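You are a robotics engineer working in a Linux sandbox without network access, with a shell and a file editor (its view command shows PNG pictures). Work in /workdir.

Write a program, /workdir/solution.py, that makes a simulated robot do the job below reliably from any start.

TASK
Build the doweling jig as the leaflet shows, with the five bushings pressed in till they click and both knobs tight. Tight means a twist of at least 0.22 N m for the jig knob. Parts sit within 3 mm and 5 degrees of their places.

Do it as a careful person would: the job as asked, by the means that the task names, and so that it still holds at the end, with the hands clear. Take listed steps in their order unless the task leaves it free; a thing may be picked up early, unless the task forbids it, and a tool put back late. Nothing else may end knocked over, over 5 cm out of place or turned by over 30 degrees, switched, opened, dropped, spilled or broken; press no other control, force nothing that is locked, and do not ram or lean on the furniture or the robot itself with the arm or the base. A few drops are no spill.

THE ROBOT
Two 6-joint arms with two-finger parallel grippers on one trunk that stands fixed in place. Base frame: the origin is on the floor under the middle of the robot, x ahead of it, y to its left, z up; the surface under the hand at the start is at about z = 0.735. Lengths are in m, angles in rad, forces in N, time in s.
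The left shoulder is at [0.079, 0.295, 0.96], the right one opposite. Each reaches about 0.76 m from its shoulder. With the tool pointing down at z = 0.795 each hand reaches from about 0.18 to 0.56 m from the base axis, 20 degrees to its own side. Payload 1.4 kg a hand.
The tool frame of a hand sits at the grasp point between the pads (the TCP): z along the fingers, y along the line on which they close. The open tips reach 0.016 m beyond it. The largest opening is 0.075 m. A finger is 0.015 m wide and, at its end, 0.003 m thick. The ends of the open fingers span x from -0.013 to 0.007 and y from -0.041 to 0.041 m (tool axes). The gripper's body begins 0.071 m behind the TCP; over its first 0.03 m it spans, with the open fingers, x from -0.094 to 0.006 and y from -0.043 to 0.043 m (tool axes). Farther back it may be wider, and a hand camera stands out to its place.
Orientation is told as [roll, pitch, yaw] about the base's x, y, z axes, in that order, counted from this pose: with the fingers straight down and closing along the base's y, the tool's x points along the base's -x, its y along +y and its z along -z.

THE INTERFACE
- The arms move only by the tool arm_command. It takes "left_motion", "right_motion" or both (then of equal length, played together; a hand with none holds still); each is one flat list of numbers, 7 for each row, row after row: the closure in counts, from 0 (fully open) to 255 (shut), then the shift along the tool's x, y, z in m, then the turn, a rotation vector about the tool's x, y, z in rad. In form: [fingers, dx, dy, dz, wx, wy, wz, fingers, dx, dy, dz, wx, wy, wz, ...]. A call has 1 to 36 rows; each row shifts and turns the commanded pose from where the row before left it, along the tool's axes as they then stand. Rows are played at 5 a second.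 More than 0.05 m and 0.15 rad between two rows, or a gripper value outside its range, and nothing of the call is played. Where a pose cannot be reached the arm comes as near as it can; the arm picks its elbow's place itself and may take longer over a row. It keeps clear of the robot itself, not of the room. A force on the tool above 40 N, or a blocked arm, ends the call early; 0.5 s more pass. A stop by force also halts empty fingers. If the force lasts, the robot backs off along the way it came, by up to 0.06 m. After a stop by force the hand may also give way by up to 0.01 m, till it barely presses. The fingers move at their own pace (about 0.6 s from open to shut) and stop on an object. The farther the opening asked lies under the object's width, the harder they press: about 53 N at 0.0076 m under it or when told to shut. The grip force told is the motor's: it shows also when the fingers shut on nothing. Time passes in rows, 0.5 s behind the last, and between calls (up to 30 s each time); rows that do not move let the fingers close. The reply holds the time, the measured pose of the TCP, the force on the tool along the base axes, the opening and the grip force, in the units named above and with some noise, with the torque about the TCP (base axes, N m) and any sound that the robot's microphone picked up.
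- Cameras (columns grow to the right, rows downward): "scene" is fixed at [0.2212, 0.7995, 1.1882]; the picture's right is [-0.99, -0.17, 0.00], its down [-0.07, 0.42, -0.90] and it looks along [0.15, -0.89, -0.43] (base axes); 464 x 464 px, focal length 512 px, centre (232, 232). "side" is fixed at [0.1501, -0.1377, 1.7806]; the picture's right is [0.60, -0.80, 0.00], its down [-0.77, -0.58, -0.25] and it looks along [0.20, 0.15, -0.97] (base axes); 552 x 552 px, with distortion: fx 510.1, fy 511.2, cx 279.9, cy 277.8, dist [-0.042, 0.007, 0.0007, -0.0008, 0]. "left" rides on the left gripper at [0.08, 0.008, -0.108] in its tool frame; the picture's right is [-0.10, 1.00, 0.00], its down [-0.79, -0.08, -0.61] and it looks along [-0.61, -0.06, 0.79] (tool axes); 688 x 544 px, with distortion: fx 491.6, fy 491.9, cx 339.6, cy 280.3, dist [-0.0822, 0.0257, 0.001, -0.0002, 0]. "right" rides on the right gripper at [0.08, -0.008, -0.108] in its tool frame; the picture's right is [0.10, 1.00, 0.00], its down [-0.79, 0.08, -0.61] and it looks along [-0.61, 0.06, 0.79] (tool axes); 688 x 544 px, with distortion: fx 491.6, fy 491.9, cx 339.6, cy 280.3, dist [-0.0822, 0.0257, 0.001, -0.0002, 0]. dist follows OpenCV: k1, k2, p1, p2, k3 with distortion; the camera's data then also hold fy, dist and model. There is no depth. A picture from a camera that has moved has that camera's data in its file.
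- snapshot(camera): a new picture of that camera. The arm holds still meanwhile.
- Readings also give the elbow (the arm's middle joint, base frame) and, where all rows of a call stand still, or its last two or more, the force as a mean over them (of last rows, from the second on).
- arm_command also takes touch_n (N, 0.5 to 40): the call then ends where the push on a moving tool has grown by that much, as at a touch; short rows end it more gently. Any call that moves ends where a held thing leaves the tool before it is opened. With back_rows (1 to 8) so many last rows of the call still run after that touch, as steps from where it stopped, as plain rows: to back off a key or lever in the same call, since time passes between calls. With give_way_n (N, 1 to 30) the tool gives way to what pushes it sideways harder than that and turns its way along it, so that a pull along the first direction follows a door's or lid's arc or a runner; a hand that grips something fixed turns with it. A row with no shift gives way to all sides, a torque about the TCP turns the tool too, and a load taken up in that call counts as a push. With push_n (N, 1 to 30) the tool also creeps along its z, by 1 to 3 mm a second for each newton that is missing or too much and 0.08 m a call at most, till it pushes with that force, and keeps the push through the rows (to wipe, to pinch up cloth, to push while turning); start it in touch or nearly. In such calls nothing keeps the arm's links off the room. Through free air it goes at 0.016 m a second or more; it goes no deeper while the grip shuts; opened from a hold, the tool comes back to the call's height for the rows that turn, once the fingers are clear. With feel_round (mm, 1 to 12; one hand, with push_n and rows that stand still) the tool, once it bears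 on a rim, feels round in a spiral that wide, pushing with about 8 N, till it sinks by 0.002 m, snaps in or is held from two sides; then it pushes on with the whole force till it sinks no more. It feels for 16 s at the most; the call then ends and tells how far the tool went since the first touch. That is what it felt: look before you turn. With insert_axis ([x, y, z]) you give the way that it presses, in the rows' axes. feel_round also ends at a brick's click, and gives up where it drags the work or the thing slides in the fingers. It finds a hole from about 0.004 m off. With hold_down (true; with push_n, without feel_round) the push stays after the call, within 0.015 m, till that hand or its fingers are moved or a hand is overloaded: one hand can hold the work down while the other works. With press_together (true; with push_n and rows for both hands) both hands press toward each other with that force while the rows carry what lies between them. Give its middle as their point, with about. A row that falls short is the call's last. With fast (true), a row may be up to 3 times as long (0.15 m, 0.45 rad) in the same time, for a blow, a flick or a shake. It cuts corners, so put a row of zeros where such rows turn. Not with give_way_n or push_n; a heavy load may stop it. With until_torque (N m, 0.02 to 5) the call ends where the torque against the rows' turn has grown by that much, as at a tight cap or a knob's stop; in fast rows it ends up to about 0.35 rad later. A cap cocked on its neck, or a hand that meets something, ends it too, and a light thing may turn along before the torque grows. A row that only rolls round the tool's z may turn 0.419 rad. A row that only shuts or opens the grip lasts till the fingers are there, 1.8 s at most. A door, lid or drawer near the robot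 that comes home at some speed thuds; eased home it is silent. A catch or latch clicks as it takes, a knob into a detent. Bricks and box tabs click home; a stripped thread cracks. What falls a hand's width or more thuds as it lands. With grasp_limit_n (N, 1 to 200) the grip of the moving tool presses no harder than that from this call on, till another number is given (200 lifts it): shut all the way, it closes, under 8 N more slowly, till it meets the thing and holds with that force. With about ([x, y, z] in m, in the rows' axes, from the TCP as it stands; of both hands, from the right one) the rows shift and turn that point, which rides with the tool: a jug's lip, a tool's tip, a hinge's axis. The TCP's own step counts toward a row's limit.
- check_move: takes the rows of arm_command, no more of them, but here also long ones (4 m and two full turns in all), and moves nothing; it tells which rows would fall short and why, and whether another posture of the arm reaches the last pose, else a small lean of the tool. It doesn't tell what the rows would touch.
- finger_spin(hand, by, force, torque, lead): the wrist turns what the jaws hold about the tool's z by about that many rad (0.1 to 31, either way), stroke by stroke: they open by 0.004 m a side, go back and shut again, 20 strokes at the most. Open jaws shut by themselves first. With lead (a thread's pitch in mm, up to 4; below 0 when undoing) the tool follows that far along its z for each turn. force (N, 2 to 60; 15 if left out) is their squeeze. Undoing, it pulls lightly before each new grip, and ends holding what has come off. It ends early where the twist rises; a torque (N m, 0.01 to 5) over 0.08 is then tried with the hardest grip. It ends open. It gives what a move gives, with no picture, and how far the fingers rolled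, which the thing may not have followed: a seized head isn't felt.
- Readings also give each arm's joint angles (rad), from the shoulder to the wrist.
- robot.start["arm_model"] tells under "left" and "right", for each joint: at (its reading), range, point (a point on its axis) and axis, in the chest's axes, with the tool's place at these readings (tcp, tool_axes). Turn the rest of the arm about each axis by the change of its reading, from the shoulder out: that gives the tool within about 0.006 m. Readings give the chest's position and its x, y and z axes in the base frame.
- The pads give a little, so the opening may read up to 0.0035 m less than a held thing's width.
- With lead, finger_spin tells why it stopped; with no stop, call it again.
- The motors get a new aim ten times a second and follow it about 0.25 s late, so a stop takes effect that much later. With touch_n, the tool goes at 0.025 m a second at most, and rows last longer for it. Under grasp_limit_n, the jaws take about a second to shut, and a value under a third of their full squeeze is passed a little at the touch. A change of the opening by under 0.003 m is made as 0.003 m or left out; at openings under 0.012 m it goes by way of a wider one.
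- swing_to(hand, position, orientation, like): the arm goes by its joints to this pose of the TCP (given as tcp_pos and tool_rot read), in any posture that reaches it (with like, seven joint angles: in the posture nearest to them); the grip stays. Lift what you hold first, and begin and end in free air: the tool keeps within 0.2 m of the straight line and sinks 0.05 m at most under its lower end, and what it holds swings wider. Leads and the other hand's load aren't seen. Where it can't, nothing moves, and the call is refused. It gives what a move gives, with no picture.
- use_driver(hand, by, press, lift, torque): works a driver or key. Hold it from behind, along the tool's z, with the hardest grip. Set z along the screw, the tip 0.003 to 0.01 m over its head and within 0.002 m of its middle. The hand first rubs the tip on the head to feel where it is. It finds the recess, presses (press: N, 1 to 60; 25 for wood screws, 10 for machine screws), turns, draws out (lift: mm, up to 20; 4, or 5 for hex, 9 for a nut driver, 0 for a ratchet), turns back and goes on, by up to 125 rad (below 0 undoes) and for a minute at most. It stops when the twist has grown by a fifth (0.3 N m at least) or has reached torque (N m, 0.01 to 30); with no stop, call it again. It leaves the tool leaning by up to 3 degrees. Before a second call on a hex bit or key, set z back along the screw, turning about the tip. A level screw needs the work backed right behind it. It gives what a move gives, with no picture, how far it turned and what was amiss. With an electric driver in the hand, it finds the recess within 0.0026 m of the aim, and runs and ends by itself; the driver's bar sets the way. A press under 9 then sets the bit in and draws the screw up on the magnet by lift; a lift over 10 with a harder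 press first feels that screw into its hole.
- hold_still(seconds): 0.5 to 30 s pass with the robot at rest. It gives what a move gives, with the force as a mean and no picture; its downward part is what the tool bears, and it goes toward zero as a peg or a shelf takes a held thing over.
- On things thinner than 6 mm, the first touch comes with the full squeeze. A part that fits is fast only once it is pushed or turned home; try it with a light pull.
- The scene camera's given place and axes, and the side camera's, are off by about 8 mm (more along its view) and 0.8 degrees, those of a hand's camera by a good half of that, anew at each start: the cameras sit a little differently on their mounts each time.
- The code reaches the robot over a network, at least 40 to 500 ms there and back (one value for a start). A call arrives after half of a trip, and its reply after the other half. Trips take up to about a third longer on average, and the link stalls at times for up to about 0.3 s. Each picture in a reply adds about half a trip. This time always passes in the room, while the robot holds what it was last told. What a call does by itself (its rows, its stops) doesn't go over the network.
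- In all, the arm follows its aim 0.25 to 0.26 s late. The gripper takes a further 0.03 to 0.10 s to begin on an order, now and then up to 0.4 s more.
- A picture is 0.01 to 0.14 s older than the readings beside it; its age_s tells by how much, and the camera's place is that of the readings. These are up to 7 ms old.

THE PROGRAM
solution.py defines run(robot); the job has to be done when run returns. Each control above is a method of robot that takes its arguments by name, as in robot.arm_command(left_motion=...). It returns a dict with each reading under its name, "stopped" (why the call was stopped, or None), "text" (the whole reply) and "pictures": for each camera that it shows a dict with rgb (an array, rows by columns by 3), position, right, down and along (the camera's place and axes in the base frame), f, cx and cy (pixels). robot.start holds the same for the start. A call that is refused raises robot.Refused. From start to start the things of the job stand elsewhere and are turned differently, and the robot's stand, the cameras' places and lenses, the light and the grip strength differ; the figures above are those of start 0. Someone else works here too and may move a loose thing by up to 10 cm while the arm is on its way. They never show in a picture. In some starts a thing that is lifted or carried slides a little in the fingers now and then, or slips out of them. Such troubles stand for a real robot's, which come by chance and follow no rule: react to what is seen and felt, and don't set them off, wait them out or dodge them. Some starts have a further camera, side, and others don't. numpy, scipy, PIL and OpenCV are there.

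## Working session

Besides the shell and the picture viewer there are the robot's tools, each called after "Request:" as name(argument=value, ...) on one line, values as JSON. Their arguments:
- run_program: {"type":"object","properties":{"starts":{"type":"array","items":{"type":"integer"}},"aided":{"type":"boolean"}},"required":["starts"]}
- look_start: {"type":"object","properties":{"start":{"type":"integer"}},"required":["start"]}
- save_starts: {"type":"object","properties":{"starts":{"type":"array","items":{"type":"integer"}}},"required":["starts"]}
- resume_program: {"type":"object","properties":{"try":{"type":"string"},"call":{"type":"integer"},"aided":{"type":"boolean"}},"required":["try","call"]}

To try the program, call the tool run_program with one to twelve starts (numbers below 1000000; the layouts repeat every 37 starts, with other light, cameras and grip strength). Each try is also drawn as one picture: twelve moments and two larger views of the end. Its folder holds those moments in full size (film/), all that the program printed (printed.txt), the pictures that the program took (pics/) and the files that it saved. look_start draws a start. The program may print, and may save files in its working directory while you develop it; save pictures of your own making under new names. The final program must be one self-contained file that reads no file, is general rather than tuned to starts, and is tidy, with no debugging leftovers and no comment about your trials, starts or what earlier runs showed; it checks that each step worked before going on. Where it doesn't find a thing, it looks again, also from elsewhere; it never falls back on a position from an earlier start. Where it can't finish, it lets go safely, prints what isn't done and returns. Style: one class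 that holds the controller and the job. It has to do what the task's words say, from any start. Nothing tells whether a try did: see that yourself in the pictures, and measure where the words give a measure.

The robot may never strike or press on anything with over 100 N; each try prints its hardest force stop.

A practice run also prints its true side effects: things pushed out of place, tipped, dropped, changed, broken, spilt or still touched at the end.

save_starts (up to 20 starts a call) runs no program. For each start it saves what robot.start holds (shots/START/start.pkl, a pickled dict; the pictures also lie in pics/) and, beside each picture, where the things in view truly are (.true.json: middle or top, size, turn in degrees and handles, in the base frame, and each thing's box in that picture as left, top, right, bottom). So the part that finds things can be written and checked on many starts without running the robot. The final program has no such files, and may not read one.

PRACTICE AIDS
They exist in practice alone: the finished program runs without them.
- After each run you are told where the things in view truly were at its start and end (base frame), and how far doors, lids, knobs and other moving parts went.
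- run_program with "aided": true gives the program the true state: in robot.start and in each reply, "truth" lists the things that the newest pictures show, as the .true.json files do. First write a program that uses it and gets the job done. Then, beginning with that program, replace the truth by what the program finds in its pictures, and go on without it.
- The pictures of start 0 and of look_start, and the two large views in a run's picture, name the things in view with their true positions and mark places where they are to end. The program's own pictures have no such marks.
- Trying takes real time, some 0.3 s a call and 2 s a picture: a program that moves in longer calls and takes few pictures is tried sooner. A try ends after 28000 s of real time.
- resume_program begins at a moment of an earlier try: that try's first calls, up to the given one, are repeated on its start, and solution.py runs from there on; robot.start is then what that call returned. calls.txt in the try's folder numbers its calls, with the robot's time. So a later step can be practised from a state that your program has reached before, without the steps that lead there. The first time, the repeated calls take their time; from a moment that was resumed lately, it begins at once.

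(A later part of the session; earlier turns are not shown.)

View /workdir/tmp/m.png

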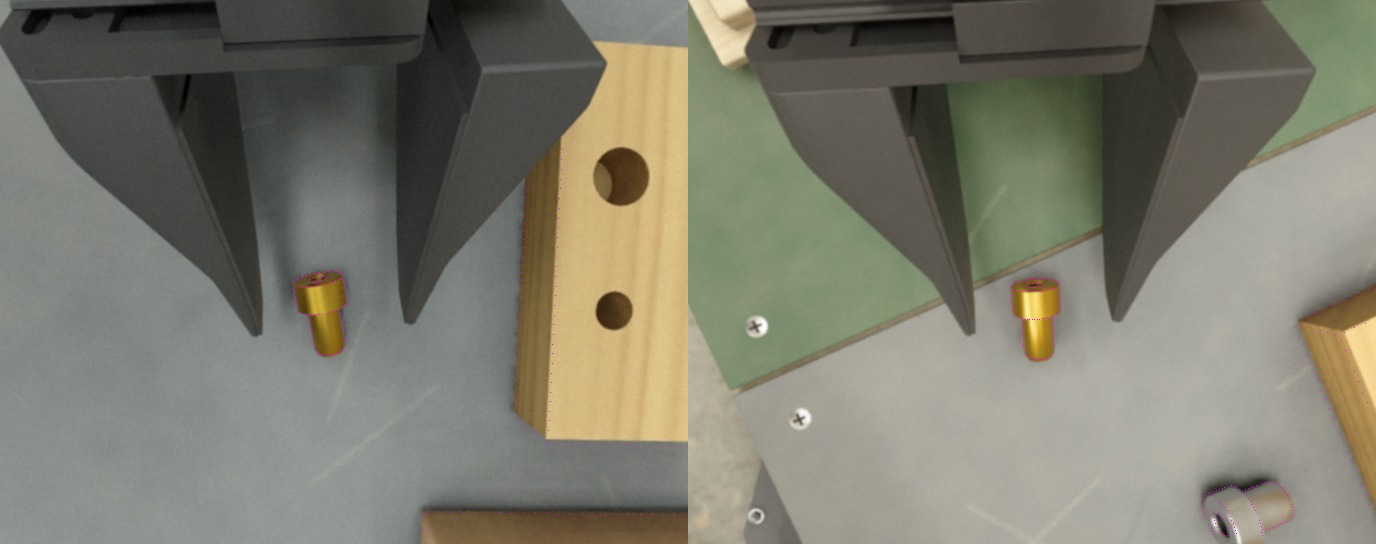

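```bash
cd /workdir; wc -l dev/*.py; cat mk.sh; cat dev/a_geom.py dev/b_shapes.py dev/c_parts.py
```

```text
   169 dev/a_geom.py
   120 dev/b_shapes.py
    72 dev/base.py
   201 dev/c_parts.py
   167 dev/d_image.py
    15 dev/e1.py
    30 dev/e2.py
    31 dev/e3.py
   244 dev/e_class.py
   211 dev/f_find.py
   157 dev/g_move.py
   109 dev/h_plan.py
   353 dev/i_act.py
    97 dev/j_job.py
    72 dev/lab.py
    40 dev/shapefit.py
   102 dev/vis0.py
     6 dev/x_full.py
    16 dev/x_probe.py
    26 dev/x_servo.py
    14 dev/x_survey.py
    53 dev/x_try.py
   100 dev/z_dev.py
  2405 total
#!/bin/bash
# mk.sh [x_name]: core + dev helpers + experiment
cd /workdir; cat dev/[a-m]_*.py dev/z_dev.py dev/$1.py > solution.py; python3 -m py_compile solution.py
from contextlib import suppress
from copy import deepcopy
from itertools import product
from types import SimpleNamespace as Record

import cv2
import numpy as np
from scipy.spatial.transform import Rotation

MM = 1e-3
DEG = np.pi / 180
UP = np.array([0.0, 0.0, 1.0])
TABLE = 0.735
HANDS = ("left", "right")
SIDE = {"left": 1.0, "right": -1.0}

# ---------------------------------------------------------------- poses (4 x 4)


def rot_x(a):
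    c, s = np.cos(a), np.sin(a)
    return np.array([[1, 0, 0], [0, c, -s], [0, s, c]])


def rot_y(a):
    c, s = np.cos(a), np.sin(a)
    return np.array([[c, 0, s], [0, 1, 0], [-s, 0, c]])


def rot_z(a):
    c, s = np.cos(a), np.sin(a)
    return np.array([[c, -s, 0], [s, c, 0], [0, 0, 1]])


def rot(vector):
    return cv2.Rodrigues(np.asarray(vector, float))[0]


def rot_vector(matrix):
    return Rotation.from_matrix(matrix).as_rotvec()


def pose(position=(0, 0, 0), axes=np.eye(3)):
    out = np.eye(4)
    out[:3, :3], out[:3, 3] = axes, position
    return out


def inverse(frame):
    return pose(-frame[:3, :3].T @ frame[:3, 3], frame[:3, :3].T)


def place(frame, points):
    return np.asarray(points) @ frame[:3, :3].T + frame[:3, 3]


def local(frame, points):
    return (np.asarray(points) - frame[:3, 3]) @ frame[:3, :3]


def shifted(frame, offset):
    return pose(frame[:3, 3] + offset, frame[:3, :3])


def twisted(frame, twist):
    """The frame shifted by twist[:3] and turned about its own origin by twist[3:]."""
    return pose(frame[:3, 3] + twist[:3], rot(twist[3:]) @ frame[:3, :3])


def turned(frame, centre, angle):
    """The frame turned about the vertical through a point."""
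    return pose(centre, rot_z(angle)) @ shifted(frame, -np.asarray(centre))


def twist_between(a, b):
    return np.r_[b[:3, 3] - a[:3, 3], rot_vector(b[:3, :3] @ a[:3, :3].T)]


def heading(vector):
    return np.arctan2(vector[1], vector[0])


def wrap(angle, period=2 * np.pi):
    return (angle + period / 2) % period - period / 2


def norm(vector):
    return float(np.linalg.norm(vector))


# ---------------------------------------------------------------- the arms

DOWN = np.diag([-1.0, 1.0, -1.0])
LINKS = np.array([[20, 0, 0], [0, 0, 264], [245, 0, 60], [0, 0, -74], [0, 0, 0], [-44, 0, -166.3]]) * MM
JOINT_LOW = np.array([-2.5, -1.535, -1.535, -3.106, -1.535, -2.059])
JOINT_HIGH = np.array([2.5, 2.059, 1.483, -0.035, 1.535, 2.059])
STIFFNESS = np.array([80, 80, 80, 10, 10, 10])
FOREARM, ELBOW_BEND = np.hypot(0.245, 0.06), np.arctan2(0.245, 0.06)


def shoulder(hand):
    return np.array([0.06, 0.3 * SIDE[hand], 0.96])


def chain(hand, joints, trunk=np.eye(4)):
    """The tool's pose, and a point on and the direction of each joint's axis."""
    at, axes, points, directions = place(trunk, shoulder(hand)), trunk[:3, :3], [], []
    for turn, axis, angle, link in zip((rot_z, rot_y, rot_y, rot_y, rot_x, rot_z), (2, 1, 1, 1, 0, 2), joints, LINKS):
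        axes = axes @ turn(angle)
        points.append(at)
        directions.append(axes[:, axis])
        at = at + axes @ link
    return pose(at, axes @ DOWN), np.array(points), np.array(directions)


def solve_joints(hand, tools):
    """Elbow-up joint angles for one or many tool poses; past its reach the arm is stretched out."""
    axes = tools[..., :3, :3] @ DOWN
    x, y, z = np.moveaxis(tools[..., :3, 3] - axes @ LINKS[5] - shoulder(hand), -1, 0)
    swing = np.arctan2(y, x)
    cos, sin = np.cos(swing)[..., None], np.sin(swing)[..., None]
    ahead, aside = cos * axes[..., 0, :] + sin * axes[..., 1, :], cos * axes[..., 1, :] - sin * axes[..., 0, :]
    pitch = np.arctan2(ahead[..., 2], axes[..., 2, 2])
    out, up, upper = np.hypot(x, y) - LINKS[0, 0] - LINKS[3, 2] * np.sin(pitch), z - LINKS[3, 2] * np.cos(pitch), LINKS[1, 2]
    bend = np.arccos(np.clip((out**2 + up**2 - upper**2 - FOREARM**2) / (2 * upper * FOREARM), -1, 1))
    lift = np.arctan2(out, up) - np.arctan2(FOREARM * np.sin(bend), upper + FOREARM * np.cos(bend))
    elbow = bend - ELBOW_BEND
    return np.stack([swing, lift, elbow, pitch - lift - elbow, np.arcsin(np.clip(-aside[..., 2], -1, 1)),
                     np.arctan2(aside[..., 0], aside[..., 1])], -1)


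def joint_margin(joints):
    """How far (rad) each posture is from a joint's end or a stretched elbow."""
    return np.minimum(np.minimum(joints - JOINT_LOW, JOINT_HIGH - joints).min(-1), 0.5 * (joints[..., 2] + ELBOW_BEND - 0.25))


def within_range(hand, tool):
    return chain(hand, np.clip(solve_joints(hand, tool), JOINT_LOW + 0.05, JOINT_HIGH - 0.05))[0]


# An arm's calibration: 6 joint zero errors, the camera's shift and turn on its mount, 5 gains for the sag
# of the joints under the arm's weight, the play that the 6 joints have taken up, and the trunk's shift and lean.
MOUNT, PLAY, TRUNK = slice(6, 12), slice(17, 23), slice(23, 29)
JOINT_PLAY = np.array([0.15, 0.08, 0.1, 0.2, 0.2, 0.25]) * DEG
CALIBRATION_MEAN = np.r_[np.zeros(12), np.array([0.04, 0.2, 0.25, 0.25, 0.3]) * DEG, np.zeros(12)]
CALIBRATION_SPREAD = np.r_[np.full(6, 2.2 * DEG), np.full(3, 5.5 * MM), np.full(3, 0.45 * DEG),
                           np.array([0.03, 0.1, 0.1, 0.2, 0.2]) * DEG, JOINT_PLAY,
                           np.full(3, 0.8 * MM), np.full(3, 0.15 * DEG)]
SHARED_SPREAD = np.r_[np.zeros(TRUNK.start + 2), 3 * MM, 1.2 * DEG, 1.2 * DEG, 0]
CHEST = pose((0, 0, 0.96))


def error_basis(hand, joints):
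    """The matrix that turns a calibration into the joints' errors in this posture."""
    tool, points, directions = chain(hand, joints)
    weights = ((points[1] + points[2]) / 2, 11.8), ((points[2] + points[3]) / 2, 9.8), (points[3], 4.4), \
        (points[4], 3.9), (place(tool, (-0.044, 0, -0.11)), 6.9)
    load = [sum(w * ((at[0] - points[j, 0]) * directions[j, 1] - (at[1] - points[j, 1]) * directions[j, 0])
                for at, w in weights[j - 1:]) for j in (1, 3, 4)]
    basis = np.eye(6, TRUNK.stop) + np.eye(6, TRUNK.stop, PLAY.start)
    basis[[1, 3, 4, 3, 4], 12 + np.arange(5)] = load[0], np.tanh(load[1] / 0.1), np.tanh(load[2] / 0.1), *load[1:]
    return basis


def screws(at, axes):
    """Shifts along and turns about these axes through a point, as motions (v, w) of the base frame."""
    return np.block([[axes, np.cross(at, axes.T).T], [np.zeros((3, 3)), axes]])


# ---------------------------------------------------------------- shapes (given in mm)


def block(length, width, bottom, top):
    return Record(kind="block", low=np.array([-length / 2, -width / 2, bottom]) * MM,
                  high=np.array([length / 2, width / 2, top]) * MM)


def drum(diameter, bottom, top, x=0, y=0, rims=(True, True), lobes=0):
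    return Record(kind="drum", at=np.array([x, y]) * MM, radius=diameter / 2 * MM, bottom=bottom * MM, top=top * MM,
                  rims=rims, lobes=lobes * MM)


def ring(diameter, z, x=0, y=0, facing=1):
    return Record(kind="ring", at=np.array([x, y]) * MM, radius=diameter / 2 * MM, z=z * MM, facing=facing)


def outline(shape, eye, step):
    """Points and tangents of the edges of a shape that face the eye, all in the shape's frame."""
    points, tangents = [], []

    def line(a, b):
        count = max(2, int(norm(b - a) / step))
        points.append(a + (np.arange(count)[:, None] + 0.5) / count * (b - a))
        tangents.append(np.tile((b - a) / norm(b - a), (count, 1)))

    for solid in shape:
        if solid.kind == "block":
            ends = np.array([solid.low, solid.high])
            faces = np.array([eye < solid.low, eye > solid.high])
            for a, b, c in (0, 1, 2), (1, 2, 0), (2, 0, 1):
                for i, j in np.ndindex(2, 2):
                    if faces[i, b] or faces[j, c]:
                        edge = ends.copy()
                        edge[:, b], edge[:, c] = ends[i, b], ends[j, c]
                        line(*edge)
            continue
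        angle = np.linspace(0, 2 * np.pi, max(12, int(7 * solid.radius / step)), endpoint=False)
        out, along = np.c_[np.cos(angle), np.sin(angle), 0 * angle], np.c_[-np.sin(angle), np.cos(angle), 0 * angle]
        if solid.kind == "ring":
            if (eye[2] - solid.z) * solid.facing > 0.2 * norm(eye - (*solid.at, solid.z)):
                points.append(out * solid.radius + (*solid.at, solid.z))
                tangents.append(along)
            continue
        radius = solid.radius + solid.lobes * np.cos(5 * angle)[:, None]
        along = along * radius - out * 5 * solid.lobes * np.sin(5 * angle)[:, None]
        rim, along = out * radius + (*solid.at, 0), along / np.linalg.norm(along, axis=1, keepdims=True)
        wall = (eye[0] - rim[:, 0]) * along[:, 1] > (eye[1] - rim[:, 1]) * along[:, 0]
        for z, cap, drawn in zip((solid.bottom, solid.top), (eye[2] < solid.bottom, eye[2] > solid.top), solid.rims):
            if drawn:
                points.append(rim[wall | cap] + z * UP)
                tangents.append(along[wall | cap])
        away = eye[:2] - solid.at
        if not solid.lobes and norm(away) > 0.25 * abs(eye[2] - solid.top) + solid.radius:
            for a in heading(away) + np.array([-1, 1]) * np.arccos(solid.radius / norm(away)):
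                foot = solid.at + solid.radius * np.array([np.cos(a), np.sin(a)])
                line(np.r_[foot, solid.bottom], np.r_[foot, solid.top])
    return np.vstack(points), np.vstack(tangents)


def edges_from(shape, eye, step):
    """The part of the outline that the shape itself does not hide, evenly spaced as the eye sees it."""
    points, tangents = outline(shape, eye, step)
    kept = np.flatnonzero(~crossed(shape, points, eye))
    sights = (points[kept] - eye) / np.linalg.norm(points[kept] - eye, axis=1, keepdims=True)
    crowd = np.exp((sights @ sights.T - 1) / (0.45 * step / norm(eye))**2).sum(1)
    kept = kept[np.diff(np.floor(np.cumsum(np.minimum(1.2 / crowd, 1))), prepend=0) > 0]
    return points[kept], tangents[kept]


def corners_of(solid):
    """Points whose hull is a block or a drum."""
    if solid.kind == "block":
        return np.array(list(product(*zip(solid.low, solid.high))))
    angle = np.arange(20) * np.pi / 10
    rim = solid.at + (solid.radius + solid.lobes * np.cos(5 * angle))[:, None] * np.c_[np.cos(angle), np.sin(angle)]
    return np.c_[np.tile(rim, (2, 1)), np.repeat((solid.bottom, solid.top), len(rim))]


def crossed(shape, points, eye, grow=-0.4 * MM):
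    """Which of the lines of sight from these points to the eye pass through the shape."""
    sight = eye - points
    sight[abs(sight) < 1e-9] = 1e-9
    hit = np.zeros(len(points), bool)
    for solid in shape:
        if solid.kind == "block":
            a, b = (solid.low - grow - points) / sight, (solid.high + grow - points) / sight
            enter, leave = np.minimum(a, b).max(1), np.maximum(a, b).min(1)
        elif solid.kind == "drum":
            a, b = (solid.bottom - grow - points[:, 2]) / sight[:, 2], (solid.top + grow - points[:, 2]) / sight[:, 2]
            off, flat = points[:, :2] - solid.at, sight[:, :2]
            square = (flat**2).sum(1)
            middle = -(off * flat).sum(1) / square
            radius = solid.radius + grow
            if solid.lobes:
                where = off + flat * b[:, None]
                radius = radius + solid.lobes * np.cos(5 * np.arctan2(where[:, 1], where[:, 0]))
            half = np.sqrt(np.maximum(middle**2 - ((off**2).sum(1) - radius**2) / square, 0))
            enter, leave = np.maximum(np.minimum(a, b), middle - half), np.minimum(np.maximum(a, b), middle + half)
        else:
            continue
        hit |= np.minimum(leave, 1) > np.maximum(enter, 0) + 1e-7
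    return hit


def distance_to(shape, points):
    """Distance from each point to the shape (negative inside)."""
    best = np.full(len(points), np.inf)
    for solid in shape:
        if solid.kind == "block":
            gap = np.maximum(solid.low - points, points - solid.high)
        elif solid.kind == "drum":
            gap = np.c_[np.hypot(*(points[:, :2] - solid.at).T) - solid.radius - solid.lobes,
                        np.maximum(solid.bottom - points[:, 2], points[:, 2] - solid.top)]
        else:
            continue
        best = np.minimum(best, np.linalg.norm(np.maximum(gap, 0), axis=1) + np.minimum(gap.max(1), 0))
    return best


# ---------------------------------------------------------------- the jig and the gripper

BED_TOP, BAR_TOP, STUD_TOP, STUD_X, STUD_Y = 32, 92, 109, 110, -7.5
HEAD, SHANK = 10, 16
PEGS = (-55, 28.5), (55, 28.5), (-70, -1.5), (-70, -27.5)


def bushing(head, shank, bore):
    return [drum(head, 0, HEAD - 0.4), drum(shank, 1.5 - SHANK, 0, rims=(False, True)),
            drum(shank - 1.6, -SHANK, 0.5 - SHANK, rims=(True, False)), ring(bore, HEAD - 0.5), ring(bore, -SHANK, facing=-1)]


SHAPES = {
    "bed": [block(279.2, 109.1, 4.3, BED_TOP - 0.3)]
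    + [drum(7.8, *span, x, STUD_Y) for x in (-STUD_X, STUD_X) for span in ((BED_TOP, BAR_TOP), (BAR_TOP, STUD_TOP))]
    + [drum(8, BED_TOP, BED_TOP + 10, x, y, rims=(True, False)) for x, y in PEGS],
    "holder": [block(124, 84, 0, 26)],
    "leaflet": [block(100, 450, 0, 305)],
    "bar": [block(259.8, 37.9, 0, 19.9)] + [ring(d, 20, x) for x, d in
                                      ((-110, 9.1), (-62, 11.4), (-33, 14.4), (0, 17.4), (33, 14.4), (62, 11.4), (110, 9.1))],
    "fence": [block(169.7, 19.8, 0, 31.9)],
    "stop": [block(47.8, 21.8, 0, 27.8)],
    "spacer": [drum(29.9, 0, 39.9), ring(8.9, 39.9), ring(8.9, 0, facing=-1)],
    "washer": [drum(25.9, 0, 8), ring(8.7, 8), ring(8.7, 0, facing=-1)],
    "knob": [drum(35.2, 13.3, 25.6, lobes=2.75), drum(21.5, 0, 13.3)],
    "small bushing": bushing(16.9, 10.8, 6.2),
    "medium bushing": bushing(19.9, 13.8, 8.2),
    "large bushing": bushing(22.9, 16.8, 10.2),
}

RADIUS = {kind: np.linalg.norm(outline(shape, UP, 0.005)[0], axis=1).max() for kind, shape in SHAPES.items()}


def rest(height=0, tip=0, centre=0, step=360, period=360):
    """A way to lie on the bench, tipped about the own y: its frame, and the turns about the vertical that look different."""
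    return Record(frame=pose((-centre * MM, 0, TABLE + height * MM), rot_y(tip * DEG)), turns=wrap(np.arange(0, period, step), period) * DEG)


def laid_out(way, spot):
    """The frames of a thing that rests this way over a spot (x, y, height above the bench)."""
    return np.array([pose(spot, rot_z(turn)) @ way.frame for turn in way.turns])


HEADS = {"small bushing": 17, "medium bushing": 20, "large bushing": 23}
LYING = {kind: rest(0.491 * head, 79, -3, 15) for kind, head in HEADS.items()}
# The ways in which each kind can rest, the usual one first.
RESTS = {
    "holder": [rest(step=4, period=180)],
    "bar": [rest(step=15, period=180)],
    "fence": [rest(step=15, period=180)],
    "stop": [rest(step=12, period=180)],
    "spacer": [rest()],
    "washer": [rest()],
    "knob": [rest(step=12, period=72)],
    "small bushing": [LYING["small bushing"], rest(SHANK)],
    "medium bushing": [LYING["medium bushing"], rest(SHANK)],
    "large bushing": [rest(SHANK), LYING["large bushing"]],
}
FOOTPRINTS = {"bar": (0.262, 0.04), "holder": (0.126, 0.086), "fence": (0.172, 0.026)}
# The ranges of each kind's lightness, redness and yellowness against the bench.
COLOURS = {
    "bar": (0.1, 0.7, -0.08, 0.1, -0.05, 0.2), "holder": (0, 0.5, -0.05, 0.25, 0.15, 0.45),
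    "fence": (-1.2, -0.25, 0.15, 0.45, 0.1, 0.4), "stop": (-0.9, -0.05, 0.4, 0.8, 0.1, 0.4),
    "spacer": (-0.55, 0.05, 0.17, 0.45, 0.42, 0.9), "washer": (-0.4, 0.7, -0.06, 0.07, -0.06, 0.1),
    "knob": (-1.3, -0.15, -0.05, 0.1, -0.05, 0.13), "small bushing": (-0.8, 0.3, 0.05, 0.33, 0.2, 1.5),
    "medium bushing": (-0.45, 0.6, -0.05, 0.08, -0.05, 0.12), "large bushing": (-1.8, -0.6, -0.08, 0.08, -0.13, 0.06),
}
PLINTH = [block(360, 860, 792, 857)]

# A finger in the tool's frame (mm): for each z, how far its back lies outside of its pad, and the x of its heel.
FINGER_Z = np.array([-56, -50, -30, -13, 0, 5, 10, 16])
FINGER_BACK = np.array([22, 21.74, 13.45, 6.4, 4.09, 3.26, 2.42, 0.38])
FINGER_HEEL = np.array([-70, -64, -45.56, -30.1, -19.8, -15.94, -11.1, -5.35])
FINGER_FRONT, FINGER_TIP = 7, 16
OPEN = 0.075


def finger_corners(width, side):
    y = side * (width / 2 / MM + np.r_[FINGER_BACK, 0 * FINGER_Z, 0 * FINGER_Z])
    return np.c_[np.r_[np.full(2 * len(FINGER_Z), FINGER_FRONT), FINGER_HEEL], y, np.tile(FINGER_Z, 3)] * MM


def finger_edges(width):
    """Points and tangents of the edges of the open fingers that the hand's camera sees."""
    back, heel = np.linspace(13, -48, 30), np.linspace(15, -28, 22)
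    lines = [np.c_[FINGER_FRONT + 0 * back, np.interp(back, FINGER_Z, FINGER_BACK), back],
             np.c_[np.interp(heel, FINGER_Z, FINGER_HEEL), np.interp(heel, [-30, -10, 5], [1.58, 0.32, 0]), heel],
             np.linspace((4, 0, FINGER_TIP), (-5, 0, FINGER_TIP), 6)]
    lines = [(line * MM + (0, width / 2, 0)) * (1, side, 1) for line in lines for side in (-1, 1)]
    return np.vstack(lines), np.vstack([np.gradient(line, axis=0) for line in lines])


def gripper_points(width):
    """Points on the hand in the tool's frame, and the room that each of them needs."""
    z = np.array([16, 11, 5, -3, -12, -22, -33, -45, -56])
    back, heel = np.interp(z, FINGER_Z, FINGER_BACK), np.interp(z, FINGER_Z, FINGER_HEEL)
    finger = np.vstack([np.c_[FINGER_FRONT + share * (heel - FINGER_FRONT), width / 2 / MM + out * back, z]
                        for share, out in ((0, 0), (0, 1), (0.33, 0.8), (0.67, 0.6), (1, 0.2))])
    finger = np.vstack([finger, [(x, width / 2 / MM + out, -63) for x in (-94, -78) for out in (4, 22)]])
    palm = [(x, y, -71) for x in np.linspace(-82, 7, 6) for y in np.linspace(-43, 43, 6)]
    sides = [(x, y, -95) for x in (-82, -38, 7) for y in (-43, 43)] + [(-82, 0, -112), (20, 0, -122), (45, 0, -122)]
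    camera = [(x, y, z) for x, z in ((70, -115), (90, -101), (104, -120), (85, -134)) for y in (-20, 0, 20)]
    wrist = [(-44 + r * np.cos(a), r * np.sin(a), z) for a in np.arange(8) * np.pi / 4 for r, z in ((30, -135), (80, -195))]
    groups = finger, finger * (1, -1, 1), palm, sides, camera, wrist
    slack = 2 * [np.interp(finger[:, 2], (-56, -12, 16), (7, 3, 1.5))] + [np.full(len(group), 10) for group in groups[2:]]
    return np.vstack(groups) * MM, np.concatenate(slack) * MM


def grips(width, height, pad, floor, turns=(0, 180), leans=range(-50, 36, 5), offsets=(0,), rolls=(0,), least=-3):
    """Ways to hold a part (mm and degrees), as the tool's pose in the part's frame: the pad's point (x, z) lies
    at this height on the part's axis, or higher if the fingertips would be below the floor. A block may be taken with
    the hand rolled about its length; it then tips into line with the pads as they close. In a good grip the
    opening reads at least so much less than the width."""
    hold, take, cost = [], [], []
    for turn, lean, offset, roll in product(turns, leans, offsets, rolls):
        axes = rot_z(turn * DEG) @ rot_y(lean * DEG) @ DOWN
        at = (offset, 0, height) - axes @ (pad[0], 0, pad[1])
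        at[2] = max(at[2], floor - min(axes[2] @ (x, 0, FINGER_TIP) for x in (FINGER_FRONT, FINGER_HEEL[-1])))
        middle = pose((0, 0, height * MM))
        hold.append(pose(at * MM, axes))
        take.append(middle @ pose(axes=rot_x(roll * DEG)) @ inverse(middle) @ hold[-1])
        cost.append((offset / 40)**2 + abs(roll) / 8)
    return Record(width=np.full(len(hold), width * MM), least=np.full(len(hold), least * MM),
                  hold=np.array(hold), take=np.array(take), cost=np.array(cost))


def lying_grips(kind, head):
    """For a bushing on its side: square across the head, as deep as the bench allows, or, only to move it,
    askew or from end to end."""
    lying = shifted(LYING[kind].frame, (-LYING[kind].frame[0, 3], 0, 0))
    square = grips(head, 5, (0.5, 11.5), -9, np.add.outer((0, 180), range(-30, 31, 10)).ravel(), range(-130, 131, 5), least=0.5)
    tools = lying @ square.hold
    tips = np.array([(x, side * (head / 2 + GAP / MM + 1), FINGER_TIP) for x in (FINGER_FRONT, FINGER_HEEL[-1]) for side in (-1, 1)])
    back = np.maximum(TABLE + MM - tools[:, 2, 3] - (tools[:, 2, :3] @ tips.T * MM).min(1), 0) / np.maximum(-tools[:, 2, 2], 0.01)
    square.hold[:, :3, 3] -= back[:, None] * square.hold[:, :3, 2]
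    square.take, square.cost = square.hold, 3 * abs(tools[:, 2, 1]) + back / (2 * MM)
    sets = [Record(**{name: values[back < 2.3 * MM] for name, values in vars(square).items()})]
    for width, x, turns in (head + 3, 5, (15, 30, 150, 165)), (28, -3, (60, 75, 90, 105, 120)):
        loose = grips(width, 5, (0.5, 12), 1.5, np.r_[turns, np.add(turns, 180)])
        loose.hold = loose.take = inverse(lying) @ pose((x * MM, 0, TABLE)) @ loose.hold
        loose.cost += 1
        sets.append(loose)
    return Record(**{name: np.concatenate([getattr(one, name) for one in sets]) for name in vars(loose)})


GAP, LET_GO, HOVER = 4 * MM, 3 * MM, 45 * MM
DEAR, DETOUR = 4.0, 1.5
ALL_ROUND, ROLLS = range(0, 360, 15), (0, -6, 6, -12, 12, -18, 18, -25, 25)
GRIPS = {
    "stop": grips(22, 19, (-2, 7), 8, rolls=ROLLS),
    "fence": grips(20, 22, (-2, 6), 9, offsets=(0, -20, 20, -40, 40), rolls=ROLLS),
    "bar": grips(38, 11, (-2, 8), 2.5, offsets=(0, -16, 16, -47, 47)),
    "spacer": grips(30, 27, (-2, 6), 12, ALL_ROUND),
    "washer": grips(26, 4, (0.5, 12), 1.5, ALL_ROUND),
    "knob": grips(38, 20, (-1, 8), 8, range(18, 360, 36)),
    **{kind: grips(head, 5, (0.5, 10), -9, ALL_ROUND) for kind, head in HEADS.items()},
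}
KNOB_HOLDS = grips(38, 20, (-1, 8), 8, (0,), range(-40, 31, 10)).hold
PITCH, TIGHT, ARC_STEP = 1.25 * MM, 0.45, 6 * DEG
LYING_GRIPS = {kind: lying_grips(kind, head) for kind, head in HEADS.items()}


def grips_for(part):
    return (GRIPS if part.frame[2, 2] > 0.7 else LYING_GRIPS)[part.kind]


def facing(spot, yaws, leans):
    """Poses of the tool at a spot, for all these turns and leans (degrees)."""
    return np.array([pose(spot, rot_z(yaw * DEG) @ rot_y(lean * DEG) @ DOWN) for yaw, lean in product(yaws, leans)])


def new_seat(kind, x, y, z, entry, turns=ALL_ROUND):
    """A part's place in the bed's frame (mm), its equally good turns, and from how far above it is guided."""
    return Record(kind=kind, frames=np.array([pose(np.array([x, y, z]) * MM, rot_z(turn * DEG)) for turn in turns]),
                  entry=entry * MM, part=None, done=False)


def seats():
    """The places of the parts, in the order of the leaflet."""
    ends = -STUD_X, STUD_X
    return [new_seat("stop", -70, -14.5, BED_TOP, 14, (90, 270)), new_seat("fence", 0, 28.5, BED_TOP, 14, (0, 180)),
            *(new_seat("spacer", x, STUD_Y, BED_TOP, STUD_TOP - BED_TOP) for x in ends),
            new_seat("bar", 0, STUD_Y, BAR_TOP - 20, STUD_TOP - BAR_TOP + 20, (0, 180)),
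            *(new_seat(size + " bushing", x, STUD_Y, BAR_TOP, SHANK) for size, x in
              (("small", -62), ("medium", -33), ("large", 0), ("medium", 33), ("small", 62))),
            *(new_seat("washer", x, STUD_Y, BAR_TOP, STUD_TOP - BAR_TOP) for x in ends),
            *(new_seat("knob", x, STUD_Y, BAR_TOP + 8, STUD_TOP - BAR_TOP - 8, range(0, 360, 12)) for x in ends)]


# Where the hands go to look over the bench: x, y, z, lean and turn.
LOOKOUTS = {
    "left": ((0.35, 0.33, 1.01, -0.35, -1.3), (0.4, 0.31, 0.98, 0.15, -1.3), (0.36, 0.19, 1.03, -0.3, -1.3),
             (0.36, 0.09, 1.01, -0.15, -1.2), (0.46, 0.08, 0.97, -0.25, 0.1), (0.45, 0.16, 0.99, 0.3, 1.6)),
    "right": ((0.42, -0.39, 0.98, -0.25, 1.3), (0.44, -0.29, 0.98, -0.15, 1.4), (0.42, -0.16, 1.0, 0.25, -1.6),
              (0.46, -0.27, 0.97, -0.05, -1.6), (0.39, -0.41, 0.97, 0.05, -1.7), (0.39, -0.39, 0.99, 0.25, -1.9)),
}
SURVEY_OFFSETS = (0, 0, 0), (-0.04, 0.04, 0.02), (-0.02, -0.05, 0.03), (0.03, 0.02, -0.02)
MIDDLE = np.array([0.46, -0.14, TABLE])
SURE, LIKELY, FAINT = 0.52, 0.42, 0.28
```

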